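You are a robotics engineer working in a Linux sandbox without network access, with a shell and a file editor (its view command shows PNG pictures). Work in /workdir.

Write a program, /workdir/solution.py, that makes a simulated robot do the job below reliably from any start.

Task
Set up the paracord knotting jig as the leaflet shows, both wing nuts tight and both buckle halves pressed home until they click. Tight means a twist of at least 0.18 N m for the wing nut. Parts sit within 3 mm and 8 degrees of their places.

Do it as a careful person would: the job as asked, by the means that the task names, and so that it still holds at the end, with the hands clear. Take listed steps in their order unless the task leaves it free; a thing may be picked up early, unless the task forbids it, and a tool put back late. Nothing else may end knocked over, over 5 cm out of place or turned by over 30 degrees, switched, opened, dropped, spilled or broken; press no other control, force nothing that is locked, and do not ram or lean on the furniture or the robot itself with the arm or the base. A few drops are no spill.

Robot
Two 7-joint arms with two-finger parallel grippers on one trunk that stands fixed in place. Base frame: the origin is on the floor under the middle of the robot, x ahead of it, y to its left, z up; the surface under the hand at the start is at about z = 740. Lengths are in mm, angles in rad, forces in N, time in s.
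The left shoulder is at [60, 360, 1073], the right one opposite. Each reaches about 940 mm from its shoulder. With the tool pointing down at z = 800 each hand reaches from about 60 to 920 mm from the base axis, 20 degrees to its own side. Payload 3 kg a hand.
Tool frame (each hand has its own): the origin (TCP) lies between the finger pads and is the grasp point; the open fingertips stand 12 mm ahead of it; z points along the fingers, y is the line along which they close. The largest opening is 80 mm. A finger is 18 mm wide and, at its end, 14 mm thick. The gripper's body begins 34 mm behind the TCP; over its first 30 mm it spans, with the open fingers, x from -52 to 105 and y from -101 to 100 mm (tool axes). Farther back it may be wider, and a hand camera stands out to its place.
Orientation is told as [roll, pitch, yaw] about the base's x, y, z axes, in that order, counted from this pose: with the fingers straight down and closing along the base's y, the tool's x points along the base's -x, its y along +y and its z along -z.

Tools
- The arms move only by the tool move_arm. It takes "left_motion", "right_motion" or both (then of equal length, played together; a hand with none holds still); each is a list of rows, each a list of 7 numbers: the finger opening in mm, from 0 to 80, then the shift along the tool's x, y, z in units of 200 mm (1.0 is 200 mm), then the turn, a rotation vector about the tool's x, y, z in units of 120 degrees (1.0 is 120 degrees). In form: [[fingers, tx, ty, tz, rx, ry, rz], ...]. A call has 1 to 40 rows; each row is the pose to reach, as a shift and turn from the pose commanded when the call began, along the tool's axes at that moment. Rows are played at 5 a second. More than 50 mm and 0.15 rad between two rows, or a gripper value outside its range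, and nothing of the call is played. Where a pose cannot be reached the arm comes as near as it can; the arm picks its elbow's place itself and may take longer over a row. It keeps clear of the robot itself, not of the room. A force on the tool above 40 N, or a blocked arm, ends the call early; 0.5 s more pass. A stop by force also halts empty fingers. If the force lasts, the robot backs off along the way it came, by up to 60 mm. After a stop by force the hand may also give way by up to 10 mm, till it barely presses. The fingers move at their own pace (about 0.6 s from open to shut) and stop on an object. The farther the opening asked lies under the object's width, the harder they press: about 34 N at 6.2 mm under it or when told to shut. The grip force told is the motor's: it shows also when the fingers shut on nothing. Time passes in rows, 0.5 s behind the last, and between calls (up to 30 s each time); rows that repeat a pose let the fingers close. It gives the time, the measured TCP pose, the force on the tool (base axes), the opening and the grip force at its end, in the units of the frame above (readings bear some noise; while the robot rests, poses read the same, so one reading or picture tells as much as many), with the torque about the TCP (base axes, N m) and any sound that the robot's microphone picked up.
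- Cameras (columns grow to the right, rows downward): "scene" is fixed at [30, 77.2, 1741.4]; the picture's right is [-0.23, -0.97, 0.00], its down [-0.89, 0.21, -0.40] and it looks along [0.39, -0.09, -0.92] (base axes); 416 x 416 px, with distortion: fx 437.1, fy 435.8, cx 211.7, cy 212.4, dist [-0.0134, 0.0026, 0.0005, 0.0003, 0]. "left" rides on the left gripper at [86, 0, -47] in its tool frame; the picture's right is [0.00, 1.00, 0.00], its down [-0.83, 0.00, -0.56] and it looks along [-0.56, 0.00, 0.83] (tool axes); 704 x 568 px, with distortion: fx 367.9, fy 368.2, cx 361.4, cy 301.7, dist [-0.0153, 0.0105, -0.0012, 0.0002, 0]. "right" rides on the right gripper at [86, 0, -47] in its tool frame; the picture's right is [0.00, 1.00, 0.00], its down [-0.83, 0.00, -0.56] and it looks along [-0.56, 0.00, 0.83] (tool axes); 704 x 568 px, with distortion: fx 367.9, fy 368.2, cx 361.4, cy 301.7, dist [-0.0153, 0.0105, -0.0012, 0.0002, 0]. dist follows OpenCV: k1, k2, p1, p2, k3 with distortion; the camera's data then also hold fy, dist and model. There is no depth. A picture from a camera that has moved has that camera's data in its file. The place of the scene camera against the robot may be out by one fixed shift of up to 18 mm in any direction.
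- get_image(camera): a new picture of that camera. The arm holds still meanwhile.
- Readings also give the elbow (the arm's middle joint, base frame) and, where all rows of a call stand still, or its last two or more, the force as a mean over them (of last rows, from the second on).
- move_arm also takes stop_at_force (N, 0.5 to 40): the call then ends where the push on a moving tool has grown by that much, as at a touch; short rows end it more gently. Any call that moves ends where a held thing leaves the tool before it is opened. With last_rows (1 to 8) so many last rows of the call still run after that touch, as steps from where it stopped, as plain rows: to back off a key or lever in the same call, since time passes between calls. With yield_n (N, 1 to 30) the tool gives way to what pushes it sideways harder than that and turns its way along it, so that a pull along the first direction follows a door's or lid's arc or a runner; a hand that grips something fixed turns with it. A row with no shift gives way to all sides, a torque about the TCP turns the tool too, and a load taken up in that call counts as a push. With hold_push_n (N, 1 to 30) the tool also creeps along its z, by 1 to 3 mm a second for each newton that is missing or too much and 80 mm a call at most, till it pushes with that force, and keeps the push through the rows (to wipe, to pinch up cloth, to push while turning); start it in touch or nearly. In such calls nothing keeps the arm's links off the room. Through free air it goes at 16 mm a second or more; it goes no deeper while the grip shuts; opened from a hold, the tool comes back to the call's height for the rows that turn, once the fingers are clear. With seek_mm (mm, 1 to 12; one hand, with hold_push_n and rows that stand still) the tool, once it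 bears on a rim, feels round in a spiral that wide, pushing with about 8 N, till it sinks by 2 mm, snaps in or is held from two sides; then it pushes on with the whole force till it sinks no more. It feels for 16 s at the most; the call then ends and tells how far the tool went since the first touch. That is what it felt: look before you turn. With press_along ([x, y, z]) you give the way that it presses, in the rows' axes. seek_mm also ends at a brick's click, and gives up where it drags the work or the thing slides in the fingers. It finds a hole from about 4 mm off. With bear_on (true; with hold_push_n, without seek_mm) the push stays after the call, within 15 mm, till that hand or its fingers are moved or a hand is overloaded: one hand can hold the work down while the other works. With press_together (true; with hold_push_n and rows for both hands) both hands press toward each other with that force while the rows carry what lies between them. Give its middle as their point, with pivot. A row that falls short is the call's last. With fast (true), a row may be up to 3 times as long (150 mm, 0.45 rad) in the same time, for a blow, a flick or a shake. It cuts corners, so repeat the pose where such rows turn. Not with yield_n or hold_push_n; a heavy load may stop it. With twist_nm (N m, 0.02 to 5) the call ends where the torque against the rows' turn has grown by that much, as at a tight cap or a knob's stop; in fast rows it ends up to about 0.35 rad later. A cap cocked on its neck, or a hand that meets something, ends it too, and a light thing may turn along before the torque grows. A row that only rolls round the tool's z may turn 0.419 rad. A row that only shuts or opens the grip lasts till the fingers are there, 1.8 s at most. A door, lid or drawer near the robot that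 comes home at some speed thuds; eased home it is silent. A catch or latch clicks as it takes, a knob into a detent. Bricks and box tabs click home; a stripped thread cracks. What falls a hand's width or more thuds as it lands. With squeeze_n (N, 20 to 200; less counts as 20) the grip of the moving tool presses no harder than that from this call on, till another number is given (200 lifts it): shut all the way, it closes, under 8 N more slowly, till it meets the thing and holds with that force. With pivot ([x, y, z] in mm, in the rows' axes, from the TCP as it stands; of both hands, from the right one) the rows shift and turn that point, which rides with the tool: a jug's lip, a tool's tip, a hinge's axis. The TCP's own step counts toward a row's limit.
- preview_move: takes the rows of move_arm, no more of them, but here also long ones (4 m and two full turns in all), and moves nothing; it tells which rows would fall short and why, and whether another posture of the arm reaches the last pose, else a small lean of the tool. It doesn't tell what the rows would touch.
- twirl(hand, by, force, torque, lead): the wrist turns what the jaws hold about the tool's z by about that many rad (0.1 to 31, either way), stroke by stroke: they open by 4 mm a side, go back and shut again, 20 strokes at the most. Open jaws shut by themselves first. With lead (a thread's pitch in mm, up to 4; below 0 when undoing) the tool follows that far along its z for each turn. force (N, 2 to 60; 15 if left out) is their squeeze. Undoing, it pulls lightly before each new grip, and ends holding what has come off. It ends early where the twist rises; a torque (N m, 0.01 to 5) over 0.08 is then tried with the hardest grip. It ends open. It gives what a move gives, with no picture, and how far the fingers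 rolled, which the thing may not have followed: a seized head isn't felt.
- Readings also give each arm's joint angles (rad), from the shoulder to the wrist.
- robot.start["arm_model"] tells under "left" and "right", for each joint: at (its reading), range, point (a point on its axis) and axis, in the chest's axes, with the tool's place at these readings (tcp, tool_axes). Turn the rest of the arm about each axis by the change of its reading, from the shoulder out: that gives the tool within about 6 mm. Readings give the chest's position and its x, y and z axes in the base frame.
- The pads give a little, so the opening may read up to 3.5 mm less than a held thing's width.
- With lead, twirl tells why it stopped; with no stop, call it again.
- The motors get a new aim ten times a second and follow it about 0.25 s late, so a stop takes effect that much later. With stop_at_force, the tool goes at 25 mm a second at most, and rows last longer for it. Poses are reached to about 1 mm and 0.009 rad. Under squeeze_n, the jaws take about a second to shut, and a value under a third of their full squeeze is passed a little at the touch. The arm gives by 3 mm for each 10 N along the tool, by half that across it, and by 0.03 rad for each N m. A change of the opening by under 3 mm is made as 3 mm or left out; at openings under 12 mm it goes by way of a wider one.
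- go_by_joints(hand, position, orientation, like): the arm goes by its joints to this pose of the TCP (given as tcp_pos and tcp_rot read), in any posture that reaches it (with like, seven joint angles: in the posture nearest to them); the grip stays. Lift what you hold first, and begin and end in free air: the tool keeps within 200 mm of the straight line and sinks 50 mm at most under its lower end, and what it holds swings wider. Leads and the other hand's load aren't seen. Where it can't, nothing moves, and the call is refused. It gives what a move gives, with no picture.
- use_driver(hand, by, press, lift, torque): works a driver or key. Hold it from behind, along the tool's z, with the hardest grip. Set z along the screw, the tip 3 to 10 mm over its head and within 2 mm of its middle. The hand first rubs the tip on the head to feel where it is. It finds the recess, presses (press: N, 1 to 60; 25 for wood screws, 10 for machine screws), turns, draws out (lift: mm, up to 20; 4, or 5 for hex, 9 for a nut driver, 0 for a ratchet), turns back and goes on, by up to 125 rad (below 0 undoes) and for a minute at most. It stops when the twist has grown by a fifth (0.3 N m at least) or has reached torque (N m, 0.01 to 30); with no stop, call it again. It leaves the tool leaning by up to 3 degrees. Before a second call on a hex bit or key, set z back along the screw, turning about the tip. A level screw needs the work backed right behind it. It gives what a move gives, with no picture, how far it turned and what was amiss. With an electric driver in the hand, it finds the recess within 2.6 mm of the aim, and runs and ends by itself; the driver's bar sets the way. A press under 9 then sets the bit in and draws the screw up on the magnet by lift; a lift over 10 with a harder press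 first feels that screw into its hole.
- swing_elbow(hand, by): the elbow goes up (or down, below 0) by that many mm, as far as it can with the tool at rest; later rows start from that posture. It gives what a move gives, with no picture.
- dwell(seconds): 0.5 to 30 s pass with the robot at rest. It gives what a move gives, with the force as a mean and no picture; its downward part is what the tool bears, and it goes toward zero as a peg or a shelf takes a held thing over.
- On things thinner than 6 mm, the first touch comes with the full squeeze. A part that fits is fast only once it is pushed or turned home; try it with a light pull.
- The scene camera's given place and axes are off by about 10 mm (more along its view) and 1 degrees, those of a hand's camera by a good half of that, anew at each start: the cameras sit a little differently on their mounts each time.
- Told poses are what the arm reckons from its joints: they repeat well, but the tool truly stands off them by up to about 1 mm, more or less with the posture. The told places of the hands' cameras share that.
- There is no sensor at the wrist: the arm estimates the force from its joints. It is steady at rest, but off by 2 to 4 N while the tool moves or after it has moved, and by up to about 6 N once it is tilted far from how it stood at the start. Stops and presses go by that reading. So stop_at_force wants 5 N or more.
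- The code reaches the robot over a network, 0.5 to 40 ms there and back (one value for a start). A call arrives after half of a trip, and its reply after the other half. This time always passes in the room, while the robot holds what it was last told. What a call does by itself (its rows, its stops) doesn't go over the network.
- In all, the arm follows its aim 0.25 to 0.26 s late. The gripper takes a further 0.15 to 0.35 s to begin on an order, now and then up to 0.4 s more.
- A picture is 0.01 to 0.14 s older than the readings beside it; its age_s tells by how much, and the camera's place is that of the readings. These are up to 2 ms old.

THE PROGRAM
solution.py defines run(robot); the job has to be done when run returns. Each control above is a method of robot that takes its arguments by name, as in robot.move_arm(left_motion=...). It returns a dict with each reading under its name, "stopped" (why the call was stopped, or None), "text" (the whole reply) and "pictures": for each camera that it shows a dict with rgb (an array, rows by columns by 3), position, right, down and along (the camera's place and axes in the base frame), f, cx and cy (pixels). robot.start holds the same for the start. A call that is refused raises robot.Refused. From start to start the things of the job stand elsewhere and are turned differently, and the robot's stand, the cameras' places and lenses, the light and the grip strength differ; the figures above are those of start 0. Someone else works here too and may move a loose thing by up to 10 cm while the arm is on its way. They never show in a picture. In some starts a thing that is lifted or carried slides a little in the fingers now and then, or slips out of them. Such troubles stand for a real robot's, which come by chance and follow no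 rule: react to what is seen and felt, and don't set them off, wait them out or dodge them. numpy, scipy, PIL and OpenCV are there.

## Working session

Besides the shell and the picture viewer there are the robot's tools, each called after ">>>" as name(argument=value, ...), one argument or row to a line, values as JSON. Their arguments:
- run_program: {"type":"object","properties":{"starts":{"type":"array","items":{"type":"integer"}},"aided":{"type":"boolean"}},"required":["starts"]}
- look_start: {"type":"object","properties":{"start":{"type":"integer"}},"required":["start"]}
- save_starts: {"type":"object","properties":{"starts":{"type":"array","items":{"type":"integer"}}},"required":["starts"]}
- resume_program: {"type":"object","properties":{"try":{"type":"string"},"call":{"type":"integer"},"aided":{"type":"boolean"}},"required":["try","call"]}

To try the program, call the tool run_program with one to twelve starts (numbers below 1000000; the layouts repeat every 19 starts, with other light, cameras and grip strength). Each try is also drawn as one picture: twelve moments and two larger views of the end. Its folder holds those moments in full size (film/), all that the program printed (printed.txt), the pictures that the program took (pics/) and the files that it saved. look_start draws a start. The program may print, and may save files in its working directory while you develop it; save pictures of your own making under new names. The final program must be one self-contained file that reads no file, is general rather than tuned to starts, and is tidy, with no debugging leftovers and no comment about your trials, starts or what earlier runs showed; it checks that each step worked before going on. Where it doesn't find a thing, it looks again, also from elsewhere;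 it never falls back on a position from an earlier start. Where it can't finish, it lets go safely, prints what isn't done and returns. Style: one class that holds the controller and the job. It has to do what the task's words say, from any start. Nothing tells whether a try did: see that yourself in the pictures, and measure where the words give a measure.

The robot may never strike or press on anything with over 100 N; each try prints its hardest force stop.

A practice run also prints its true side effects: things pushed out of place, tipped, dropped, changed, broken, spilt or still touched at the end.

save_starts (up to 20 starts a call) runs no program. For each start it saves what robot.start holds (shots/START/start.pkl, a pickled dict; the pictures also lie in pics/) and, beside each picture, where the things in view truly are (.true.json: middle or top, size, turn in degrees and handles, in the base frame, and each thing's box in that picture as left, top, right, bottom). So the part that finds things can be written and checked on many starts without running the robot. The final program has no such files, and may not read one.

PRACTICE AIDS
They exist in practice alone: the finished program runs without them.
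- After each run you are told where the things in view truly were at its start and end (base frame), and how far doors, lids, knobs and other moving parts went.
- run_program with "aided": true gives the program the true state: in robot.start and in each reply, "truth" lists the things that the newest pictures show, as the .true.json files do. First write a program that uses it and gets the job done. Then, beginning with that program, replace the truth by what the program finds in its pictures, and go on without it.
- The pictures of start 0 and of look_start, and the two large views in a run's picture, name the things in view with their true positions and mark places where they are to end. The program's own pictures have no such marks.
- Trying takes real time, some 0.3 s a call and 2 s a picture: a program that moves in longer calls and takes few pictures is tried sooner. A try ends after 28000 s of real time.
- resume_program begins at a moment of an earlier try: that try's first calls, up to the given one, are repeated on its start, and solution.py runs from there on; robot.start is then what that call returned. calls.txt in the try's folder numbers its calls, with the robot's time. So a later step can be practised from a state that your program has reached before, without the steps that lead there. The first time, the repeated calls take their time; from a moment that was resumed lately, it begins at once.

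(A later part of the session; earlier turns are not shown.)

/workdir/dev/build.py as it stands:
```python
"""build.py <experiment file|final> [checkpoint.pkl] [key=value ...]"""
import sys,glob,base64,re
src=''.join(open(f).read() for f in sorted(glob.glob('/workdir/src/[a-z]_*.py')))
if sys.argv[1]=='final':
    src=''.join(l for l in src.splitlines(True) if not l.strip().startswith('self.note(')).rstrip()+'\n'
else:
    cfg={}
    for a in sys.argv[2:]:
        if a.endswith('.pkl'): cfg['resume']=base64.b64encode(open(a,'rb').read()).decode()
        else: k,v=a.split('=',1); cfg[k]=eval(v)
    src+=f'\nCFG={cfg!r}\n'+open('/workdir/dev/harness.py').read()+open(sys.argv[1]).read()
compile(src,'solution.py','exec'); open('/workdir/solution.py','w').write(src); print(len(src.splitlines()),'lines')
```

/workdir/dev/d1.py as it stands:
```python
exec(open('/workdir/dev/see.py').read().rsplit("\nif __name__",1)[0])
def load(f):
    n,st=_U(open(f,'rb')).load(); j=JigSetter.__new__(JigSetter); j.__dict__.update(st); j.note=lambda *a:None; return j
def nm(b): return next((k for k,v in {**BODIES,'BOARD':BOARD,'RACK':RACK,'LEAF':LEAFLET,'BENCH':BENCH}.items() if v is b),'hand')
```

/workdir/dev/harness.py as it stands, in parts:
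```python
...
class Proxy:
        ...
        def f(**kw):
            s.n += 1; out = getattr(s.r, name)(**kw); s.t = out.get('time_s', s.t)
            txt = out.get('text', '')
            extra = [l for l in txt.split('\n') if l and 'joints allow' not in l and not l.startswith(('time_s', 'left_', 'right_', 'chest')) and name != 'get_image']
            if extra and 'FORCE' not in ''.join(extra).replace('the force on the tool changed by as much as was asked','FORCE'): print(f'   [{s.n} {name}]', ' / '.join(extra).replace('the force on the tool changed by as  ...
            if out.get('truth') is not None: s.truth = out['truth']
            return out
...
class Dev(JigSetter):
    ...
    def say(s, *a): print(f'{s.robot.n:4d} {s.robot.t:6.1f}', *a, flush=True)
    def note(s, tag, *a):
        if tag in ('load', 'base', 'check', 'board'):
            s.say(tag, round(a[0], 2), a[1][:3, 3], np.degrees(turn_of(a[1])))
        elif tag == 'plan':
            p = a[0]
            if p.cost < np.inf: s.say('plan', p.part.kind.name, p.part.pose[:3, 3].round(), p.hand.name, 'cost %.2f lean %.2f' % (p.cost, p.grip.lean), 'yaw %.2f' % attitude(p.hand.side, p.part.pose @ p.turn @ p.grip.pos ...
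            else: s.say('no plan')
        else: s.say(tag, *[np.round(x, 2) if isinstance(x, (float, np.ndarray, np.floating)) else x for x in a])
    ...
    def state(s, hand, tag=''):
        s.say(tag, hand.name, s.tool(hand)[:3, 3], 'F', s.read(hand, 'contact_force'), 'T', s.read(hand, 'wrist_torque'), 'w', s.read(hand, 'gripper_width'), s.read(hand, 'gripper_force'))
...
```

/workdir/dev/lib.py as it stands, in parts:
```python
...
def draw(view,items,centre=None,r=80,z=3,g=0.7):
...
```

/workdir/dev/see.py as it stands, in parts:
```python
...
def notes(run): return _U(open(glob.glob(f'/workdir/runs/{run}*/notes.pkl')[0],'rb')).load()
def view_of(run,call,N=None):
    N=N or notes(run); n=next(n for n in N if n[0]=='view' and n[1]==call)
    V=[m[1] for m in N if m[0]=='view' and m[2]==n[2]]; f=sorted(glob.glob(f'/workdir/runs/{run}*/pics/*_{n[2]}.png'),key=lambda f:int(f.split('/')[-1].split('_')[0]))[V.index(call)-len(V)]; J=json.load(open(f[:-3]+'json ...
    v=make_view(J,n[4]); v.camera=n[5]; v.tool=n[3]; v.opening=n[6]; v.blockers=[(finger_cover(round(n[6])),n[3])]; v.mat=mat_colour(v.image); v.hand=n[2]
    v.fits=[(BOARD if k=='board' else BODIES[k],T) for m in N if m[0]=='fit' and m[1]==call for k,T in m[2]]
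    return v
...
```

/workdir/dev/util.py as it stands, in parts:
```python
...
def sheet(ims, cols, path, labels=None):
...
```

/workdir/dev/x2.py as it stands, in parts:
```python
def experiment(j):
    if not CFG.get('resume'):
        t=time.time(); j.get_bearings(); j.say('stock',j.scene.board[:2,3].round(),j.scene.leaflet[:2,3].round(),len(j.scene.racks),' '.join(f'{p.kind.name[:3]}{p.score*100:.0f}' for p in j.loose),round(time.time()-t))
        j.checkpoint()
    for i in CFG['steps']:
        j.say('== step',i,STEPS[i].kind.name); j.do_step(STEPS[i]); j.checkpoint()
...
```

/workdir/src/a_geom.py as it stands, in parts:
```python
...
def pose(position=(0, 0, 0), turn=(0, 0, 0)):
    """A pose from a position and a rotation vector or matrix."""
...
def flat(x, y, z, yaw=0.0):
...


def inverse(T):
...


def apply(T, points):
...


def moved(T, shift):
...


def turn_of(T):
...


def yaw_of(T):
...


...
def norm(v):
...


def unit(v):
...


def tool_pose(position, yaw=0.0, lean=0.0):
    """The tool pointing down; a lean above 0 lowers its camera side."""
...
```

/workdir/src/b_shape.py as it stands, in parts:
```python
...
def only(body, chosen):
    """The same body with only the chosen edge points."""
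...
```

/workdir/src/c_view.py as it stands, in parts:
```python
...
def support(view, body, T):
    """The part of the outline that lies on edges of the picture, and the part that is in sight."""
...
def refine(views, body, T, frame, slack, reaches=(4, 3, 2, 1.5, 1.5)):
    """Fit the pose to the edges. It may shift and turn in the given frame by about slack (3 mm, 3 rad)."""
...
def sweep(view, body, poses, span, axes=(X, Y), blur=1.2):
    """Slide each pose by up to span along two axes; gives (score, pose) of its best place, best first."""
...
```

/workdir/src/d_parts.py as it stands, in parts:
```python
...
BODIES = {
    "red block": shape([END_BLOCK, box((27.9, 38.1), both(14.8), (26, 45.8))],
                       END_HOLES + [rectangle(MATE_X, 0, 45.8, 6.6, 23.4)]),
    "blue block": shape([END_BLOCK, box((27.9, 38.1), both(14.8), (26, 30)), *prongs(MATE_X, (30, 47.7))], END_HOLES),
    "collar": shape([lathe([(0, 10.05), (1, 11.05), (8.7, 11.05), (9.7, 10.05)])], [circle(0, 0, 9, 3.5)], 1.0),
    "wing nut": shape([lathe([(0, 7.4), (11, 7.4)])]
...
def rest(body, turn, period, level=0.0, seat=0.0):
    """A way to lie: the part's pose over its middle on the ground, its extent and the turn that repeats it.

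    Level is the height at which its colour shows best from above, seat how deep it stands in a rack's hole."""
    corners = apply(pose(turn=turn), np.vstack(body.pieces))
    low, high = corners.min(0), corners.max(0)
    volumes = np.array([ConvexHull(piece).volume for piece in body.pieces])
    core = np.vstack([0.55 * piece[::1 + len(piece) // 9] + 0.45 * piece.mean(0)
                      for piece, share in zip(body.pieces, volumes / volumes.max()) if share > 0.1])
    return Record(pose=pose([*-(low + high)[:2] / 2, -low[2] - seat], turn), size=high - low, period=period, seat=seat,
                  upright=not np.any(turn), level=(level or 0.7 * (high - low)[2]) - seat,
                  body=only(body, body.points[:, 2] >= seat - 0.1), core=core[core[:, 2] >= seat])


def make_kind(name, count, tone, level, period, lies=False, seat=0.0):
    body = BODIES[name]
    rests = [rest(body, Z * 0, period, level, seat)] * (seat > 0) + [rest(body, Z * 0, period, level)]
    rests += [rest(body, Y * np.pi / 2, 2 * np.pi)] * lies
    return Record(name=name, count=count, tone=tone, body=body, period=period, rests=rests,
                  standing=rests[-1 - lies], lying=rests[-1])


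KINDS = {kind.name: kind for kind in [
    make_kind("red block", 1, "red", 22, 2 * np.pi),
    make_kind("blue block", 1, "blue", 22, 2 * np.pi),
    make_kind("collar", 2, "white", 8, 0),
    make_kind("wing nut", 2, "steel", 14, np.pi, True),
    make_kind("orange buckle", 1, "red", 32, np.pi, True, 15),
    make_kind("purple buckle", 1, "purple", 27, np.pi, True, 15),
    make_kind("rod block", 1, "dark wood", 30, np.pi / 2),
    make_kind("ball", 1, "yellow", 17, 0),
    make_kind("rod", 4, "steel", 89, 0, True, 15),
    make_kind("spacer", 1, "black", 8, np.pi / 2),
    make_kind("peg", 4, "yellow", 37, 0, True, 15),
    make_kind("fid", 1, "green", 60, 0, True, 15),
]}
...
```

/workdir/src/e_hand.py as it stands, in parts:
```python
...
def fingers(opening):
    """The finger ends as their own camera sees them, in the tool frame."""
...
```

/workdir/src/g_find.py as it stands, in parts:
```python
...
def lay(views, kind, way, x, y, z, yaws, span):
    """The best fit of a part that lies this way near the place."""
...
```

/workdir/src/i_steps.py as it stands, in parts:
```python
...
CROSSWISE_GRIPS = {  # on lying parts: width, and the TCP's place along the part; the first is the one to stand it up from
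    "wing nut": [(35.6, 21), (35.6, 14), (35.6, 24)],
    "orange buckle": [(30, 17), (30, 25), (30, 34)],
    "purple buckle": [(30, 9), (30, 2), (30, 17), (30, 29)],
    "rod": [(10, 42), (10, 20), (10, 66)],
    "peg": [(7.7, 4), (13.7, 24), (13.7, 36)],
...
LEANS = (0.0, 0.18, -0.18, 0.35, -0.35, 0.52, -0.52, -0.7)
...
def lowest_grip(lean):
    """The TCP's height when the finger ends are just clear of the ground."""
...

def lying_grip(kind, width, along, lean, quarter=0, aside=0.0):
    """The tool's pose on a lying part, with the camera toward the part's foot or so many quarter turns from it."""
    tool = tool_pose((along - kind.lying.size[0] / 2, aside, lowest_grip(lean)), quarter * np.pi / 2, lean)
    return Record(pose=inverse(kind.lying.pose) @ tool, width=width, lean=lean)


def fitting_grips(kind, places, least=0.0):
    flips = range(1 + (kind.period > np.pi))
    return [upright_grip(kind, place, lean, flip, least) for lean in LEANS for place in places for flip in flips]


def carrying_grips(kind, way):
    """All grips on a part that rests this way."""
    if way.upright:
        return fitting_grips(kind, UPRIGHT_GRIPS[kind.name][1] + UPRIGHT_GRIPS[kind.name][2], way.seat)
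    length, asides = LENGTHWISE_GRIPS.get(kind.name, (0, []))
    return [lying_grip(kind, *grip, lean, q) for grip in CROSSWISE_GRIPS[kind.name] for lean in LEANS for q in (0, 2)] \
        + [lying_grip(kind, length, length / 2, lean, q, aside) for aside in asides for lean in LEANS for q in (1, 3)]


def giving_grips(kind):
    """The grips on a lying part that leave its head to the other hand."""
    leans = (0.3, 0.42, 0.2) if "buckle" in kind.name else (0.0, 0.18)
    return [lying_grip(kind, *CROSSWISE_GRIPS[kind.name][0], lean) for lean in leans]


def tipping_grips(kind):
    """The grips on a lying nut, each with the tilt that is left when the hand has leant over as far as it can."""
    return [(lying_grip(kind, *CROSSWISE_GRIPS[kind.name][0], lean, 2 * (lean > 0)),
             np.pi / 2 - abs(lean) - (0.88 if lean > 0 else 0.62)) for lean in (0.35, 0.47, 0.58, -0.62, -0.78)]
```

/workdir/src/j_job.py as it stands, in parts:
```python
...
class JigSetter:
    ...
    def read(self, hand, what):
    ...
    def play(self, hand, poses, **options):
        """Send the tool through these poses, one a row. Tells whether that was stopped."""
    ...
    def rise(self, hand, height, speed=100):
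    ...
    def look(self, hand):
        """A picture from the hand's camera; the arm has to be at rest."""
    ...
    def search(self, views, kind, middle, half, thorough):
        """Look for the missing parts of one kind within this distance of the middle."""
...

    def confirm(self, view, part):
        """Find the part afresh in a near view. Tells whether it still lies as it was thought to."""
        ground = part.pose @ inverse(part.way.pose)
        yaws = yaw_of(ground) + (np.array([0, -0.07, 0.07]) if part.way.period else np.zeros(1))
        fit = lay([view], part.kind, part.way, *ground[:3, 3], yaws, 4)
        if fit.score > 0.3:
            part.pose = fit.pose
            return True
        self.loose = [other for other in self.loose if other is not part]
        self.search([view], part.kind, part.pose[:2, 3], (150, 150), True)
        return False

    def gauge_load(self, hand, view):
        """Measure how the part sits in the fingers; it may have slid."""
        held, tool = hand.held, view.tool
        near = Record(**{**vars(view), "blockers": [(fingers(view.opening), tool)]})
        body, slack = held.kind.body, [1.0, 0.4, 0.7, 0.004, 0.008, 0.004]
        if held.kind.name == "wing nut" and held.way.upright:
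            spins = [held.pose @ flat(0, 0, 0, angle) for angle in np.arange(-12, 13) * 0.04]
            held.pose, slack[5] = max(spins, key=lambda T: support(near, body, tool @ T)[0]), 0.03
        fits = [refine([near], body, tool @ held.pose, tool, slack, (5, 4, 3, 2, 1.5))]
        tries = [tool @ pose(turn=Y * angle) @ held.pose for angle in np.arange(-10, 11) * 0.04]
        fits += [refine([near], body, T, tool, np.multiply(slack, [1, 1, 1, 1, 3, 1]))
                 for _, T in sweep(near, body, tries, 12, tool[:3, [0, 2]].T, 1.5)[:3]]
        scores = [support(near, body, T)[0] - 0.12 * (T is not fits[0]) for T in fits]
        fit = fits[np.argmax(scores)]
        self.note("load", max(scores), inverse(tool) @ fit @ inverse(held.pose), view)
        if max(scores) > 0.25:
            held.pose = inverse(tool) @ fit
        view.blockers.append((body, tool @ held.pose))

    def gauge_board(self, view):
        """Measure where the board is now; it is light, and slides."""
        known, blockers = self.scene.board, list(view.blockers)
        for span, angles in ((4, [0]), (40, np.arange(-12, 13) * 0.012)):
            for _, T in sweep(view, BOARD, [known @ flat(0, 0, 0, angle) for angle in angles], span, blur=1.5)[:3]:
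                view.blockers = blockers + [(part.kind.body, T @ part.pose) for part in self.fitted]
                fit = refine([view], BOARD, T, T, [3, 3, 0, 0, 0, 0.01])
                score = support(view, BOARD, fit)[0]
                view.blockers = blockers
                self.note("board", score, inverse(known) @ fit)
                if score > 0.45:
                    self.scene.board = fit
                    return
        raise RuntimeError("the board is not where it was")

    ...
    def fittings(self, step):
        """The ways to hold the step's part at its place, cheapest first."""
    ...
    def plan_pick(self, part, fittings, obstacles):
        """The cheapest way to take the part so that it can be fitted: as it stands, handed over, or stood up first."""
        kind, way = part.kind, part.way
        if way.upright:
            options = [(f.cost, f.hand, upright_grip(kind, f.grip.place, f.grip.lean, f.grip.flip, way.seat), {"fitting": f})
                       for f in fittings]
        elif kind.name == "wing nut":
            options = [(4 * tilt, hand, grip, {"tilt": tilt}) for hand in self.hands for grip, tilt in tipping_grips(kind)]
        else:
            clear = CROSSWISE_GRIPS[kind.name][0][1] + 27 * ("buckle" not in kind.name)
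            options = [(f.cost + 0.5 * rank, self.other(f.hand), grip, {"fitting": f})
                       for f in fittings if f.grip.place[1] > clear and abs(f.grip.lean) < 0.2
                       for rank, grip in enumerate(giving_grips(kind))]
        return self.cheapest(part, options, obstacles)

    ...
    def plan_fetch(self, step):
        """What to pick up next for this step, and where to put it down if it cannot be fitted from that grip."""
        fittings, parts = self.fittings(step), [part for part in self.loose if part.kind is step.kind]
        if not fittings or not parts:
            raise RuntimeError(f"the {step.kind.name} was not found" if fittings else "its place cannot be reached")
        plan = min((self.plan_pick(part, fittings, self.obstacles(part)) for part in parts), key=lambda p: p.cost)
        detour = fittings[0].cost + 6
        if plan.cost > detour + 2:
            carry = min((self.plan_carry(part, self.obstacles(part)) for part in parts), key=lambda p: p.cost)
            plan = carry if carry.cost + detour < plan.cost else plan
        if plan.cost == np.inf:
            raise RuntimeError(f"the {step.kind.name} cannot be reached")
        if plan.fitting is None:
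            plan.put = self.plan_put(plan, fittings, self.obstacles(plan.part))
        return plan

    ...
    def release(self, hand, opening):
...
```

>>> resume_program(
  try="021_start1",
  call=95,
)

```text
start 1: the program ran to its end; ended at 445 s after 123 calls; force stops 0; side effects: knot nut is still touched; picture: runs/025_start1/film.png
truly, at the start (base frame, mm): jig board middle [522.0, 135.0, 772.0], turned -91.0 degrees; red end block middle [338.0, 253.0, 763.0], turned -109.0 degrees; nylon collar middle [701.0, 462.0, 744.0], turned 14.0 degrees; blue end block middle [335.0, 53.0, 764.0], turned 113.0 degrees; nylon collar middle [557.0, -99.0, 744.0], turned 39.0 degrees; rod block middle [362.0, 154.0, 758.0], turned -167.0 degrees; knotting rod middle [532.0, 434.0, 792.0], turned -90.0 degrees; cord peg middle [288.0, 395.0, 760.0], turned -73.0 degrees; knotting rod middle [532.0, 386.0, 792.0], turned -90.0 degrees; cord peg middle [429.0, 482.0, 760.0], turned 172.0 degrees; knotting rod middle [482.0, 434.0, 792.0], turned -90.0 degrees; cord peg middle [482.0, 483.0, 760.0], turned 24.0 degrees; knotting rod middle [482.0, 386.0, 792.0], turned -90.0 degrees; cord peg middle [430.0, 205.0, 760.0], turned -177.0 degrees; core ball middle [410.0, -61.0, 754.0], turned 58.0 degrees; rod spacer middle [414.0, 38.0, 745.0], turned -103.0 degrees
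truly, at the end (base frame, mm): jig board middle [521.0, 136.0, 772.0], turned -91.0 degrees; red end block middle [503.0, 284.0, 783.0], turned -91.0 degrees; blue end block middle [499.0, 92.0, 784.0], turned 89.0 degrees; nylon collar middle [498.0, 64.0, 790.0], turned 159.0 degrees; rod block middle [362.0, 154.0, 758.0], turned -167.0 degrees; knotting rod middle [532.0, 434.0, 792.0], turned -90.0 degrees; cord peg middle [288.0, 395.0, 760.0], turned -73.0 degrees; knotting rod middle [532.0, 386.0, 792.0], turned -90.0 degrees; cord peg middle [429.0, 482.0, 760.0], turned 172.0 degrees; knotting rod middle [482.0, 434.0, 792.0], turned -90.0 degrees; cord peg middle [482.0, 483.0, 760.0], turned 24.0 degrees; knotting rod middle [482.0, 386.0, 792.0], turned -90.0 degrees; cord peg middle [430.0, 205.0, 760.0], turned -177.0 degrees; core ball middle [410.0, -61.0, 754.0], turned 58.0 degrees; rod spacer middle [414.0, 38.0, 745.0], turned -103.0 degrees; wing nut middle [329.0, -19.0, 748.0], turned 82.0 degrees
  95    0.0 == step 4 wing nut
  95    0.0 plan wing nut [340. -47. 747.] left cost 5.92 lean 0.35 yaw -2.29
 109  184.4 plan wing nut [332.   6. 740.] left cost 4.44 lean 0.00 yaw -1.57
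 120  203.4 load 0.46 [ 1.71  0.03 -1.11] [ 0.01  0.04 -0.74]
 120  203.4 board 0.64 [ 0.71 -1.15  0.  ] [ 0.    0.   -0.25]
 120  203.4 base 0.74 [-0.18  0.34 -0.35] [ 0.    0.   -0.01]
 123  207.8 lower 9.56 [-0.19 -0.11 -9.56]
   [124 move_arm] the left tool went since the first touch: [-0.6, -1.2, -0.2] / stopped in row 3 (left hand): it sank and bears again, or is held from two sides
 124  213.5 feel 6.56 [ 1.11 -0.72 -6.56]
 127  220.4 board 0.75 [-1.9   0.82  0.  ] [ 0.    0.   -0.67]
 127  220.4 base 0.67 [ 0.1  -0.12 -0.12] [0.   0.   0.02]
 150  278.8 board 0.74 [ 0.01 -0.28  0.  ] [0.   0.   0.11]
 150  278.8 base 0.69 [ 0.09 -0.11 -0.14] [0.   0.   0.01]
 171  336.6 board 0.74 [ 0.56 -0.63  0.  ] [0.   0.   0.14]
 171  336.6 base 0.69 [ 0.11 -0.13 -0.16] [0.   0.   0.01]
   [191 move_arm] stopped in row 10 (left hand): the torque grew by the amount asked
   [192 move_arm] stopped in row 4 (left hand): the torque grew by the amount asked
 192  392.4 twist True 0.3
 193  393.6 strokes 12 True
 194  394.7 == step 5 wing nut
 194  394.7 plan wing nut [482. 535. 747.] left cost 2.77 lean 0.18 yaw -1.04
 210  422.3 plan wing nut [321. -13. 748.] right cost 4.45 lean 0.35 yaw 3.14
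ne 1392, in fetch
    if not self.pick(plan):
           ~~~~~~~~~^^^^^^
  File "solution.py", line 1270, in pick
    self.take(hand, part, part.pose @ plan.turn, grip)
    ~~~~~~~~~^^^^^^^^^^^^^^^^^^^^^^^^^^^^^^^^^^^^^^^^^
  File "solution.py", line 1281, in take
    self.check_load(hand)
    ~~~~~~~~~~~~~~~^^^^^^
  File "solution.py", line 1315, in check_load
    raise RuntimeError(f"the {hand.held.kind.name} is not in the {hand.name} hand")
RuntimeError: the wing nut is not in the right hand
```

```bash
cd /workdir && export OMP_NUM_THREADS=1 OPENBLAS_NUM_THREADS=1 && tail -12 runs/025_start1/calls.txt | tr '\n' ';'; python - <<'E'
exec(open('dev/d1.py').read())
N=notes('025'); cs=[n[1] for n in N if n[0]=='view']; print(cs); ims=[]
k=KINDS['wing nut']
for c,p in ((cs[0],(340,-47)),(cs[-2],(482,535)),(cs[-1],(321,-13))):
    v=view_of('025',c,N); f=lay([v],k,k.lying,*p,740.3,np.arange(36)*np.pi/18,12); print(f.score,f.pose[:3,3],np.degrees(yaw_of(f.pose@inverse(k.lying.pose))),(inverse(v.tool)@f.pose)[:3,3])
    ims.append(draw(v,[(k.body,f.pose)],f.pose[:3,3],r=100,z=2.2))
im=cv2.imread('runs/025_start1/film.png')[600:,700:1220,::-1]; ims.append(cv2.resize(im,(440,440)))
sheet(ims,4,'dev/v/a.png')
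E
```

```text
207 418.9 s move_arm;208 420.3 s move_arm;209 421.2 s move_arm;210 422.3 s move_arm;211 426.9 s move_arm;212 432.5 s go_by_joints;213 438.6 s move_arm;214 438.6 s get_image;215 440.5 s move_arm;216 441.7 s move_arm;217 443.4 s move_arm;218 444.5 s move_arm;[97, 111, 120, 127, 150, 171, 196, 214]
0.4900028036253799 [340.16 -47.12 747.7 ] 49.00960858942145 [ 7.09 -1.09 78.23]
0.561557773342352 [482.73 535.03 747.7 ] -60.63637803472911 [27.21 -0.64 73.05]
0.3166116614706739 [320.12 -18.44 747.7 ] 8.705797803194553 [ 5.98  4.48 79.37]
```

View /workdir/dev/v/a.png

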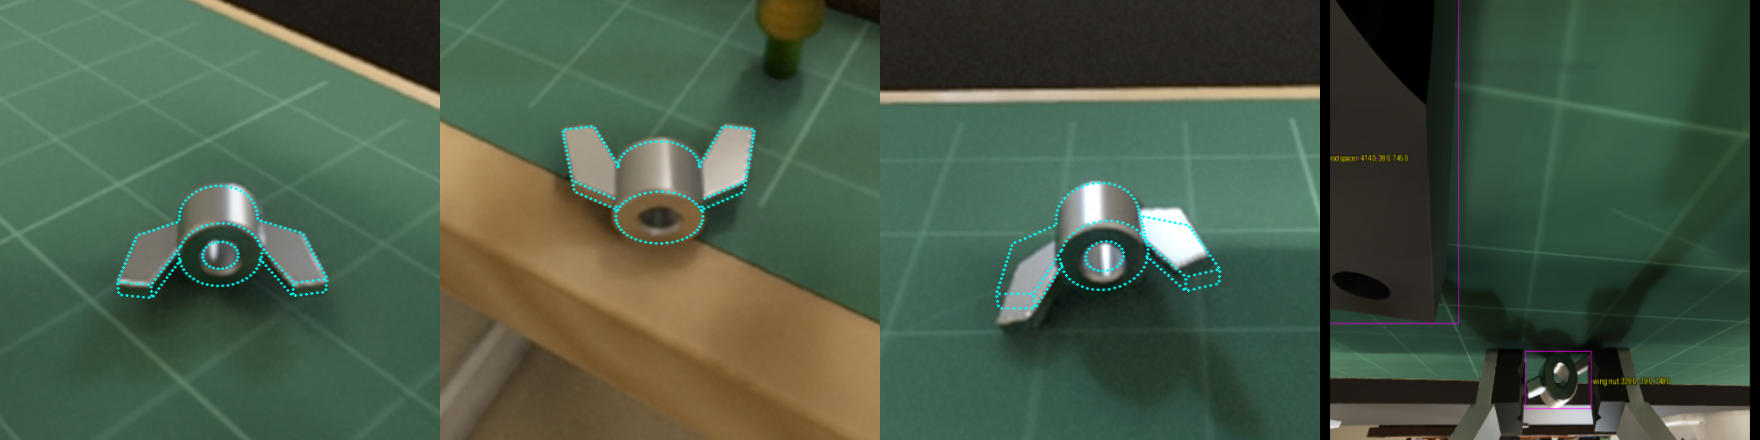

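```bash
cd /workdir && python - <<'E'
def edit(p,*pairs):
    s=open(p).read()
    for a,b in pairs:
        if isinstance(a,tuple): a=s[s.index(a[0]):s.index(a[1],s.index(a[0]))]
        assert a in s,a
        s=s.replace(a,b)
    open(p,'w').write(s)
import inspect; open('dev/ed.py','w').write('''def edit(p,*pairs):
    p='/workdir/src/'+p+'.py' if '/' not in p else p
    s=open(p).read()
    for a,b in pairs:
        if isinstance(a,tuple): a=s[s.index(a[0]):s.index(a[1],s.index(a[0]))] if a[1] else s[s.index(a[0]):]
        assert s.count(a)==1,(s.count(a),a)
        s=s.replace(a,b)
    open(p,'w').write(s)
''')
E
python - <<'E'
exec(open('/workdir/dev/ed.py').read())
edit('d_parts',(("def make_kind","KINDS = "),'''def make_kind(name, count, tone, level, period, rolls=(), seat=0.0):
    """A kind of part. It may stand in a rack or on the ground, or lie on its side, rolled by one of these angles."""
    body = BODIES[name]
    standing = rest(body, Z * 0, period, level)
    lying = [rest(body, turn_of(pose(turn=Y * np.pi / 2) @ pose(turn=Z * roll)), 2 * np.pi) for roll in rolls]
    return Record(name=name, count=count, tone=tone, body=body, period=period, standing=standing, lying=[*lying, None][0],
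                  rests=[rest(body, Z * 0, period, level, seat)] * (seat > 0) + [standing, *lying])


'''),('14, np.pi, True)','14, np.pi, [0, 0.34, -0.34])'),('32, np.pi, True','32, np.pi, [0]'),('27, np.pi, True','27, np.pi, [0]'),('89, 0, True','89, 0, [0]'),('37, 0, True','37, 0, [0]'),('60, 0, True','60, 0, [0]'))
edit('i_steps',(("def lying_grip","def fitting_grips"),'''def lying_grip(way, width, along, lean, quarter=0, aside=0.0):
    """The tool's pose on a lying part, with the camera toward the part's foot or so many quarter turns from it."""
    tool = tool_pose((along - way.size[0] / 2, aside, lowest_grip(lean)), quarter * np.pi / 2, lean)
    return Record(pose=inverse(way.pose) @ tool, width=width, lean=lean)


'''),(("    return [lying_grip(kind, *grip, lean, q)","def giving_grips"),'''    crosswise = CROSSWISE_GRIPS[kind.name] if way is kind.lying else []
    return [lying_grip(way, *grip, lean, q) for grip in crosswise for lean in LEANS for q in (0, 2)] \\
        + [lying_grip(way, length, length / 2, lean, q, aside) for aside in asides for lean in LEANS for q in (1, 3)]


'''),("[lying_grip(kind, *CROSSWISE_GRIPS[kind.name][0], lean) for","[lying_grip(kind.lying, *CROSSWISE_GRIPS[kind.name][0], lean) for"),
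("(lying_grip(kind, *CROSSWISE","(lying_grip(kind.lying, *CROSSWISE"),("(0.35, 0.47, 0.58, -0.62, -0.78)","(0.18, 0.35, 0.5, -0.44, -0.6, -0.78)"))
edit('j_job',(("    def confirm(self","    def gauge_board"),'''    def confirm(self, view, part):
        """Find the part afresh in a near view. Tells whether it still lies as it was thought to."""
        ground = part.pose @ inverse(part.way.pose)
        yaws = yaw_of(ground) + (np.array([0, -0.1, 0.1]) if part.way.period else np.zeros(1))
        ways = [part.way] if part.way.upright else [way for way in part.kind.rests if not way.upright]
        fit = max((lay([view], part.kind, way, *ground[:3, 3], yaws, 5) for way in ways), key=lambda fit: fit.score)
        self.note("confirm", fit.score, (fit.pose - part.pose)[:2, 3], fit.way is part.way)
        if fit.score > 0.3:
            same, part.way, part.pose = fit.way is part.way, fit.way, fit.pose
            return same
        self.loose = [other for other in self.loose if other is not part]
        self.search([view], part.kind, part.pose[:2, 3], (150, 150), True)
        return False

    def gauge_load(self, hand, view, doubt=0.0):
        """Measure how the part sits in the fingers; it may have slid.

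        One view tells depth poorly, so along its line of sight a small shift is not believed, unless in doubt."""
        held, tool, body = hand.held, view.tool, hand.held.kind.body
        near = Record(**{**vars(view), "blockers": [(fingers(view.opening), tool)]})
        slack = np.array([1.0 + doubt, 0.4, 1.0 + doubt, 0.004, 0.008 + doubt / 100, 0.004])
        if held.kind.name == "wing nut" and held.way.upright:
            spins = [held.pose @ flat(0, 0, 0, angle) for angle in np.arange(-12, 13) * 0.04]
            held.pose, slack[5] = max(spins, key=lambda T: support(near, body, tool @ T)[0]), 0.03
        fits = [refine([near], body, tool @ held.pose, tool, slack, (5, 4, 3, 2, 1.5))]
        tries = [tool @ pose(turn=Y * angle) @ held.pose for angle in np.arange(-10, 11) * 0.04]
        fits += [refine([near], body, T, tool, slack * [1, 1, 1, 1, 3, 1])
                 for _, T in sweep(near, body, tries, 12, tool[:3, [0, 2]].T, 1.5)[:3]]
        scores = [support(near, body, T)[0] - 0.12 * (T is not fits[0]) for T in fits]
        fit = fits[np.argmax(scores)]
        shift = (fit @ inverse(held.pose) - tool)[:3, 3]
        sight = unit(apply(fit, held.way.core.mean(0)) - view.camera[:3, 3])
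        across = shift - (shift @ sight) * sight
        depth = (shift @ sight) - (norm(across) > 0.9) * sight[2] * across[2] / (1 - sight[2] ** 2)
        self.note("load", max(scores), inverse(tool) @ fit @ inverse(held.pose), depth)
        if max(scores) > 0.25:
            held.pose = inverse(tool) @ moved(fit, -sight * depth * (abs(depth) < 4 and not doubt))
        view.blockers.append((body, tool @ held.pose))

'''),('''        elif kind.name == "wing nut":
            options = [(4 * tilt, hand, grip, {"tilt": tilt}) for hand in self.hands for grip, tilt in tipping_grips(kind)]
''','''        elif kind.name == "wing nut":
            options = [(14 * tilt ** 2, hand, grip, {"tilt": tilt})
                       for hand in self.hands for grip, tilt in tipping_grips(kind) if way is kind.lying]
'''),("detour = fittings[0].cost + 6","detour = fittings[0].cost + (12 if step.kind.name == \"wing nut\" else 6)"))
edit('dev/harness.py',("s.say(tag, round(a[0], 2), a[1][:3, 3], np.degrees(turn_of(a[1])))","if tag == 'load' or a[0] < 0.5 or norm(a[1][:3, 3]) > (2.5 if tag == 'board' else 0.7): s.say(tag, round(a[0], 2), a[1][:3, 3], np.degrees(turn_of(a[1])).round(1), *[round(x, 1) for x in a[2:] if isinstance(x, float)])"))
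E
cat > dev/x4.py <<'E'
_tg=tipping_grips
def tipping_grips(kind): return [g for g in _tg(kind) if g[1]<0.36]
E
cat dev/x2.py >> dev/x4.py; python dev/build.py dev/x4.py runs/025_start1/ck194.pkl "steps=[5]" then=6
```

```text
1495 lines
```

>>> resume_program(
  try="025_start1",
  call=194,
)

```text
start 1: the program ran to its end; ended at 479 s after 40 calls; force stops 0; side effects: none; picture: runs/026_start1/film.png
truly, at the start (base frame, mm): jig board middle [522.0, 135.0, 772.0], turned -91.0 degrees; red end block middle [338.0, 253.0, 763.0], turned -109.0 degrees; nylon collar middle [701.0, 462.0, 744.0], turned 14.0 degrees; blue end block middle [335.0, 53.0, 764.0], turned 113.0 degrees; nylon collar middle [557.0, -99.0, 744.0], turned 39.0 degrees; rod block middle [362.0, 154.0, 758.0], turned -167.0 degrees; knotting rod middle [532.0, 434.0, 792.0], turned -90.0 degrees; cord peg middle [288.0, 395.0, 760.0], turned -73.0 degrees; knotting rod middle [532.0, 386.0, 792.0], turned -90.0 degrees; cord peg middle [429.0, 482.0, 760.0], turned 172.0 degrees; knotting rod middle [482.0, 434.0, 792.0], turned -90.0 degrees; cord peg middle [482.0, 483.0, 760.0], turned 24.0 degrees; knotting rod middle [482.0, 386.0, 792.0], turned -90.0 degrees; cord peg middle [430.0, 205.0, 760.0], turned -177.0 degrees; core ball middle [410.0, -61.0, 754.0], turned 58.0 degrees; rod spacer middle [414.0, 38.0, 745.0], turned -103.0 degrees
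truly, at the end (base frame, mm): jig board middle [521.0, 136.0, 772.0], turned -91.0 degrees; red end block middle [503.0, 284.0, 783.0], turned -91.0 degrees; blue end block middle [499.0, 92.0, 784.0], turned 89.0 degrees; nylon collar middle [498.0, 64.0, 790.0], turned 159.0 degrees; rod block middle [362.0, 154.0, 758.0], turned -167.0 degrees; knotting rod middle [532.0, 434.0, 792.0], turned -90.0 degrees; cord peg middle [288.0, 395.0, 760.0], turned -73.0 degrees; knotting rod middle [532.0, 386.0, 792.0], turned -90.0 degrees; cord peg middle [429.0, 482.0, 760.0], turned 172.0 degrees; knotting rod middle [482.0, 434.0, 792.0], turned -90.0 degrees; cord peg middle [482.0, 483.0, 760.0], turned 24.0 degrees; knotting rod middle [482.0, 386.0, 792.0], turned -90.0 degrees; cord peg middle [430.0, 205.0, 760.0], turned -177.0 degrees; core ball middle [410.0, -61.0, 754.0], turned 58.0 degrees; rod spacer middle [414.0, 38.0, 745.0], turned -103.0 degrees; wing nut middle [331.0, -13.0, 748.0], turned 89.0 degrees
 194    0.0 == step 5 wing nut
 194    0.0 plan wing nut [482. 535. 747.] left cost 2.77 lean 0.18 yaw -1.04
 196  399.1 confirm 0.56 [ 0.86 -0.73] True
 206  417.5 plan wing nut [321. -13. 748.] right cost 4.72 lean 0.35 yaw 3.14
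 210  433.7 confirm 0.51 [-1.97 -4.91] False
 210  433.7 plan wing nut [319. -18. 748.] right cost 3.08 lean 0.00 yaw 1.63
 212  438.0 confirm 0.6 [1.11 2.33] True
 224  457.9 plan wing nut [321. -13. 748.] right cost 4.72 lean 0.35 yaw 3.14
 226  462.0 confirm 0.4 [-1.34 -0.46] False
 226  462.0 plan wing nut [320. -14. 748.] right cost 3.09 lean 0.00 yaw 1.63
 228  466.3 confirm 0.43 [1.26 2.14] False
 228  466.3 plan wing nut [321. -11. 748.] right cost 4.70 lean 0.35 yaw 3.15
 230  470.6 confirm 0.39 [-1.21 -2.17] False
 230  470.6 plan wing nut [320. -14. 748.] right cost 3.09 lean 0.00 yaw 1.61
 232  474.8 confirm 0.42 [1.52 2.58] False
 232  474.8 plan wing nut [321. -11. 748.] right cost 4.70 lean 0.35 yaw 3.14
 234  479.1 confirm 0.39 [-1.56 -2.59] False

  File "solution.py", line 1481, in run
    try: experiment(job)
         ~~~~~~~~~~^^^^^
  File "solution.py", line 1491, in experiment
    j.say('== step',i,STEPS[i].kind.name); j.do_step(STEPS[i]); j.checkpoint()
                                           ~~~~~~~~~^^^^^^^^^^
  File "solution.py", line 1414, in do_step
    fitting = self.fetch(step)
  File "solution.py", line 1411, in fetch
    raise RuntimeError(f"no {step.kind.name} could be taken")
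RuntimeError: no wing nut could be taken
```

```bash
cd /workdir && export OMP_NUM_THREADS=1 OPENBLAS_NUM_THREADS=1 && python - <<'E'
exec(open('dev/d1.py').read())
N=notes('026'); ims=[]; k=KINDS['wing nut']
for c in (210,212,226,228):
    v=view_of('026',c,N); out=[]
    for r in np.arange(-.4,.41,.1):
        w=rest(k.body,turn_of(pose(turn=Y*np.pi/2)@pose(turn=Z*r)),2*np.pi)
        f=lay([v],k,w,330,-14,740.3,np.arange(-3,4)*.07,8); out.append((f.score,r,f))
    print(c,[(round(r,1),round(s,2)) for s,r,_ in out]); f=max(out,key=lambda o:o[0])[2]; print(f.pose[:3,3])
    ims.append(draw(v,[(k.body,f.pose)],f.pose[:3,3],r=100,z=2.2))
sheet(ims,4,'dev/v/a.png')
E
```

```text
210 [(np.float64(-0.4), np.float64(0.23)), (np.float64(-0.3), np.float64(0.24)), (np.float64(-0.2), np.float64(0.23)), (np.float64(-0.1), np.float64(0.28)), (np.float64(-0.0), np.float64(0.32)), (np.float64(0.1), np.float64(0.33)), (np.float64(0.2), np.float64(0.37)), (np.float64(0.3), np.float64(0.43)), (np.float64(0.4), np.float64(0.46))]
[319.63 -17.84 748.57]
212 [(np.float64(-0.4), np.float64(0.38)), (np.float64(-0.3), np.float64(0.37)), (np.float64(-0.2), np.float64(0.34)), (np.float64(-0.1), np.float64(0.36)), (np.float64(-0.0), np.float64(0.37)), (np.float64(0.1), np.float64(0.45)), (np.float64(0.2), np.float64(0.62)), (np.float64(0.3), np.float64(0.64)), (np.float64(0.4), np.float64(0.59))]
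[320.27 -15.72 747.69]
226 [(np.float64(-0.4), np.float64(0.36)), (np.float64(-0.3), np.float64(0.44)), (np.float64(-0.2), np.float64(0.5)), (np.float64(-0.1), np.float64(0.4)), (np.float64(-0.0), np.float64(0.35)), (np.float64(0.1), np.float64(0.3)), (np.float64(0.2), np.float64(0.31)), (np.float64(0.3), np.float64(0.26)), (np.float64(0.4), np.float64(0.21))]
[320.62 -13.54 747.69]
228 [(np.float64(-0.4), np.float64(0.36)), (np.float64(-0.3), np.float64(0.45)), (np.float64(-0.2), np.float64(0.54)), (np.float64(-0.1), np.float64(0.49)), (np.float64(-0.0), np.float64(0.43)), (np.float64(0.1), np.float64(0.37)), (np.float64(0.2), np.float64(0.35)), (np.float64(0.3), np.float64(0.34)), (np.float64(0.4), np.float64(0.36))]
[321.19 -12.84 747.69]
```

View /workdir/dev/v/a.png

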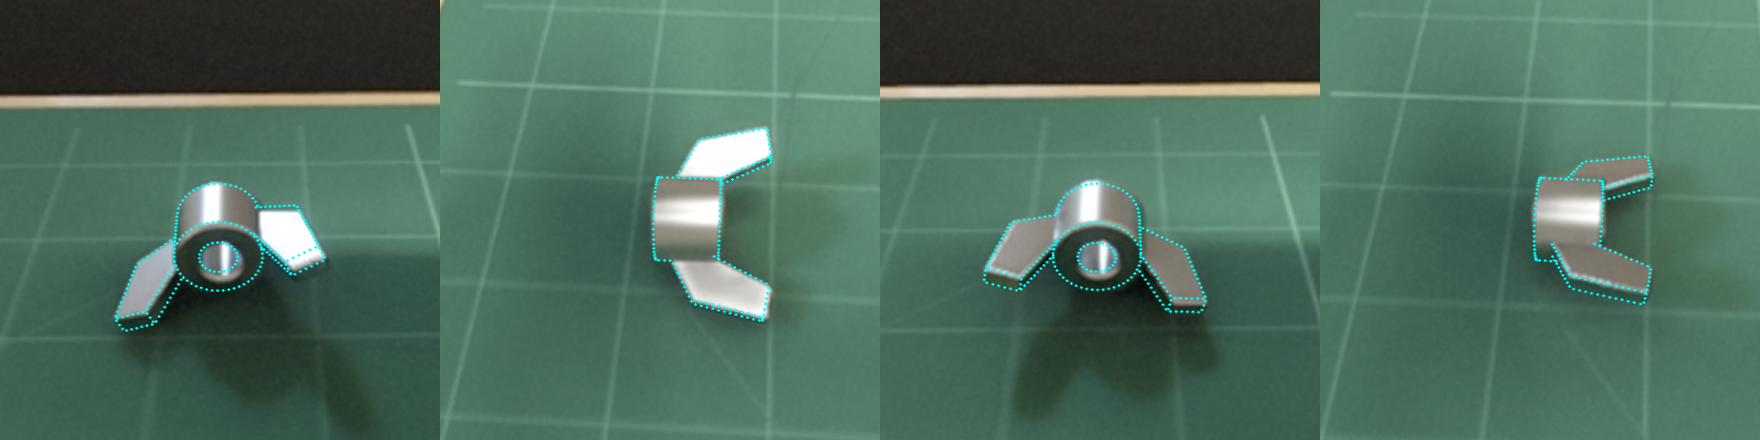

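```bash
cd /workdir && python - <<'E'
exec(open('/workdir/dev/ed.py').read())
edit('d_parts',('[0, 0.34, -0.34]','[0, 0.17, -0.17, 0.34, -0.34]'),
("upright=not np.any(turn), level","upright=not np.any(turn), rolled=abs(pose(turn=turn)[2, 1]) > 0.25,\n                  level"),
(" - seat,\n                  body=only(body, body.points[:, 2] >= seat - 0.1), core"," - seat, body=only(body, body.points[:, 2] >= seat - 0.1),\n                  core"))
edit('i_steps',("CROSSWISE_GRIPS[kind.name] if way is kind.lying else []","[] if way.rolled else CROSSWISE_GRIPS[kind.name]"),
("def tipping_grips(kind):","def tipping_grips(way):"),("(lying_grip(kind.lying, *CROSSWISE_GRIPS[kind.name][0], lean, 2","(lying_grip(way, *CROSSWISE_GRIPS[\"wing nut\"][0], lean, 2"),
("[(35.6, 21), (35.6, 14), (35.6, 24)]","[(35.4, 20), (35.4, 14), (35.4, 24)]"))
edit('j_job',("tipping_grips(kind) if way is kind.lying]","tipping_grips(way) if not way.rolled]"),
(("        if fit.score > 0.3:\n            same","        self.loose = [other for other in self.loose if other is not part]\n        self.search"),'''        if fit.score > 0.3:
            same = part.way.rolled or not fit.way.rolled
            part.way = part.way if same else fit.way
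            part.pose = fit.pose @ inverse(fit.way.pose) @ part.way.pose
            return same
'''))
E
python dev/build.py dev/x4.py runs/025_start1/ck194.pkl "steps=[5]" then=6; sed -i 's/tipping_grips(kind): return \[g for g in _tg(kind)/tipping_grips(kind): return [g for g in _tg(kind)/' dev/x4.py
```

```text
1498 lines
```

>>> resume_program(
  try="025_start1",
  call=194,
)

```text
start 1: the program ran to its end; ended at 773 s after 171 calls; force stops 0; side effects: knot buckle plug is still touched; picture: runs/027_start1/film.png
truly, at the start (base frame, mm): jig board middle [522.0, 135.0, 772.0], turned -91.0 degrees; red end block middle [338.0, 253.0, 763.0], turned -109.0 degrees; nylon collar middle [701.0, 462.0, 744.0], turned 14.0 degrees; blue end block middle [335.0, 53.0, 764.0], turned 113.0 degrees; nylon collar middle [557.0, -99.0, 744.0], turned 39.0 degrees; rod block middle [362.0, 154.0, 758.0], turned -167.0 degrees; knotting rod middle [532.0, 434.0, 792.0], turned -90.0 degrees; cord peg middle [288.0, 395.0, 760.0], turned -73.0 degrees; knotting rod middle [532.0, 386.0, 792.0], turned -90.0 degrees; cord peg middle [429.0, 482.0, 760.0], turned 172.0 degrees; knotting rod middle [482.0, 434.0, 792.0], turned -90.0 degrees; cord peg middle [482.0, 483.0, 760.0], turned 24.0 degrees; knotting rod middle [482.0, 386.0, 792.0], turned -90.0 degrees; cord peg middle [430.0, 205.0, 760.0], turned -177.0 degrees; core ball middle [410.0, -61.0, 754.0], turned 58.0 degrees; rod spacer middle [414.0, 38.0, 745.0], turned -103.0 degrees
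truly, at the end (base frame, mm): jig board middle [521.0, 135.0, 772.0], turned -91.0 degrees; red end block middle [503.0, 283.0, 783.0], turned -92.0 degrees; nylon collar middle [503.0, 311.0, 790.0], turned 72.0 degrees; blue end block middle [498.0, 92.0, 784.0], turned 88.0 degrees; nylon collar middle [497.0, 64.0, 790.0], turned 159.0 degrees; rod block middle [362.0, 154.0, 758.0], turned -167.0 degrees; knotting rod middle [532.0, 434.0, 792.0], turned -90.0 degrees; cord peg middle [288.0, 395.0, 760.0], turned -73.0 degrees; knotting rod middle [532.0, 386.0, 792.0], turned -90.0 degrees; cord peg middle [429.0, 482.0, 760.0], turned 172.0 degrees; knotting rod middle [482.0, 434.0, 792.0], turned -90.0 degrees; cord peg middle [482.0, 483.0, 760.0], turned 24.0 degrees; knotting rod middle [482.0, 386.0, 792.0], turned -90.0 degrees; cord peg middle [430.0, 205.0, 760.0], turned -177.0 degrees; core ball middle [410.0, -61.0, 754.0], turned 58.0 degrees; rod spacer middle [414.0, 38.0, 745.0], turned -103.0 degrees
 194    0.0 == step 5 wing nut
 194    0.0 plan wing nut [482. 535. 747.] left cost 2.83 lean 0.18 yaw -1.04
 196  399.2 confirm 0.55 [ 0.78 -0.66] True
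 209  420.6 plan wing nut [321. -13. 748.] right cost 4.83 lean 0.35 yaw 3.14
 213  437.7 confirm 0.48 [-2.2  -4.09] False
 213  437.7 plan wing nut [319. -17. 748.] right cost 3.08 lean 0.00 yaw 1.63
 215  442.2 confirm 0.59 [1.46 2.07] True
 226  461.1 plan wing nut [321. -13. 748.] right cost 4.83 lean 0.35 yaw 3.14
 228  465.4 confirm 0.49 [-0.27  1.05] False
 240  483.0 plan wing nut [331.   7. 740.] left cost 1.89 lean 0.00 yaw -1.57
 244  498.4 confirm 0.49 [-0.76 -0.51] True
 251  510.2 load 0.51 [ 2.18  0.12 -1.3 ] [-0.  -0.1 -0.4] -2.5
 251  510.2 base 0.58 [ 0.18  0.64 -0.36] [ 0.   0.  -0.1]
 255  515.8 lower 6.26 [ 0.26 -0.52 -6.26]
   [323 move_arm] stopped in row 7 (left hand): the torque grew by the amount asked
   [324 move_arm] stopped in row 11 (left hand): the torque grew by the amount asked
 324  700.6 twist True 0.51
 325  701.7 strokes 12 True
 326  702.8 plan orange buckle [ 483. -117.  745.] right cost 3.76 lean 0.00 yaw 1.05
 330  714.7 confirm 0.73 [0.19 0.39] True
 343  732.9 plan orange buckle [331. -32. 745.] right cost 3.18 lean 0.30 yaw 1.57
 345  736.6 confirm 0.69 [-0.93  0.4 ] True
 352  745.7 load 0.66 [ 0.69 -0.14 -0.89] [ 0.  -1.1 -0. ] -1.1
 362  768.5 load 0.5 [-0.03 -0.12  0.2 ] [-0.   0.8  0.1] 0.1
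 364  772.5 lower 2.1895803375850846
 364  772.5  left [501.6 250.9 823.2] F [-0.5, 0.1, -0.1] T [-0.03, 0.13, -0.08] w 9.9 41.1
```

```bash
cd /workdir && ls runs/027_start1/*.pkl; cat > dev/x3.py <<'E'
def experiment(j):
    h=j.hands[0]; t=j.target; j.state(h)
    for f in (10,15,20,25,30):
        j.play(h,[h.aim]*5,hold_push_n=f); j.state(h,f'{f} short {j.tool(h)[2,3]-t[2,3]:.2f}')
    print(j.reading['text'][:600])
    j.look(h)
    j.play(h,[moved(h.aim,Z*d) for d in (1,2,3,4)],stop_at_force=6); j.state(h,'pull')
    j.release(h,20); j.rise(h,30); j.look(h)
E
python dev/build.py dev/x3.py runs/027_start1/ck365.pkl
```

```text
runs/027_start1/ck326.pkl
runs/027_start1/ck363.pkl
runs/027_start1/ck365.pkl
runs/027_start1/notes.pkl
1494 lines
```

>>> resume_program(
  try="027_start1",
  call=365,
)

```text
start 1: the program ran to its end; ended at 783 s after 10 calls; force stops 1, the hardest at 40 N; side effects: none; picture: runs/028_start1/film.png
truly, at the start (base frame, mm): jig board middle [522.0, 135.0, 772.0], turned -91.0 degrees; red end block middle [338.0, 253.0, 763.0], turned -109.0 degrees; nylon collar middle [701.0, 462.0, 744.0], turned 14.0 degrees; blue end block middle [335.0, 53.0, 764.0], turned 113.0 degrees; nylon collar middle [557.0, -99.0, 744.0], turned 39.0 degrees; rod block middle [362.0, 154.0, 758.0], turned -167.0 degrees; knotting rod middle [532.0, 434.0, 792.0], turned -90.0 degrees; cord peg middle [288.0, 395.0, 760.0], turned -73.0 degrees; knotting rod middle [532.0, 386.0, 792.0], turned -90.0 degrees; cord peg middle [429.0, 482.0, 760.0], turned 172.0 degrees; knotting rod middle [482.0, 434.0, 792.0], turned -90.0 degrees; cord peg middle [482.0, 483.0, 760.0], turned 24.0 degrees; knotting rod middle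 [482.0, 386.0, 792.0], turned -90.0 degrees; cord peg middle [430.0, 205.0, 760.0], turned -177.0 degrees; core ball middle [410.0, -61.0, 754.0], turned 58.0 degrees; rod spacer middle [414.0, 38.0, 745.0], turned -103.0 degrees
truly, at the end (base frame, mm): jig board middle [521.0, 136.0, 772.0], turned -91.0 degrees; red end block middle [503.0, 284.0, 783.0], turned -92.0 degrees; nylon collar middle [503.0, 312.0, 790.0], turned 72.0 degrees; blue end block middle [498.0, 92.0, 784.0], turned 88.0 degrees; nylon collar middle [497.0, 63.0, 790.0], turned 108.0 degrees; rod block middle [362.0, 154.0, 758.0], turned -167.0 degrees; knotting rod middle [532.0, 434.0, 792.0], turned -90.0 degrees; cord peg middle [288.0, 395.0, 760.0], turned -73.0 degrees; knotting rod middle [532.0, 386.0, 792.0], turned -90.0 degrees; cord peg middle [429.0, 482.0, 760.0], turned 172.0 degrees; knotting rod middle [482.0, 434.0, 792.0], turned -90.0 degrees; cord peg middle [482.0, 483.0, 760.0], turned 24.0 degrees; knotting rod middle [482.0, 386.0, 792.0], turned -90.0 degrees; cord peg middle [430.0, 205.0, 760.0], turned -177.0 degrees; core ball middle [410.0, -61.0, 754.0], turned 58.0 degrees; rod spacer middle [414.0, 38.0, 745.0], turned -103.0 degrees
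 365    0.0  left [501.6 250.9 823.2] F [-0.5, 0.1, -0.1] T [-0.03, 0.13, -0.08] w 9.9 41.1
   [366 move_arm] stops so far: 1, the hardest at 40 N
 366  773.3 10 short 2.39 left [501.4 250.9 823.4] F [-2.6, 0.0, 8.2] T [-0.07, 0.11, -0.04] w 9.6 40.9
   [367 move_arm] heard: snap / stops so far: 1, the hardest at 40 N
 367  774.8 15 short 1.59 left [501.3 251.2 822.6] F [-4.0, 1.3, 13.5] T [-0.15, 0.26, -0.04] w 9.6 41.0
   [368 move_arm] stops so far: 1, the hardest at 40 N
 368  776.4 20 short 1.59 left [501.3 251.2 822.6] F [-5.8, 2.1, 18.9] T [-0.15, 0.28, -0.04] w 9.6 41.1
   [369 move_arm] stops so far: 1, the hardest at 40 N
 369  777.9 25 short 1.49 left [501.3 251.2 822.5] F [-7.2, 2.6, 24.0] T [-0.15, 0.27, -0.04] w 9.6 40.4
   [370 move_arm] stops so far: 1, the hardest at 40 N
 370  779.4 30 short 1.49 left [501.3 251.2 822.5] F [-9.0, 3.3, 30.0] T [-0.15, 0.28, -0.03] w 9.6 41.0
time_s: 779.4
left_tcp_pos: [501.3, 251.2, 822.5]
left_tcp_rot: [-0.002, -0.012, -0.028]
left_contact_force: [-9.0, 3.3, 30.0]
left_mean force: [-8.93, 3.28, 29.47]
left_wrist_torque: [-0.15, 0.28, -0.03]
left_gripper_width: 9.6
left_gripper_force: 41.0
left_joint angles: [0.749, 0.272, -0.45, 2.541, 0.333, 0.361, -0.026]
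left_elbow: [198.9, 280.0, 1357.0]
right_tcp_pos: [319.0, -500.2, 1050.1]
right_tcp_rot: [-0.002, 0.002, 0.002]
right_contact_force: [-0.2, 0.6, 0.9]
right_mean force: [-0.27, 0.63, 0.93]
right_wrist_torque: [-0.13, -0.07, 0.08]
right_gripper_width: 44.2
right_gripper_force: 
   [372 move_arm] stops so far: 1, the hardest at 40 N
 372  780.9 pull left [501.3 251.2 822.5] F [-5.8, 2.3, 18.7] T [-0.18, 0.21, -0.03] w 9.6 41.2
   [373 move_arm] stops so far: 1, the hardest at 40 N
   [374 move_arm] stops so far: 1, the hardest at 40 N
```

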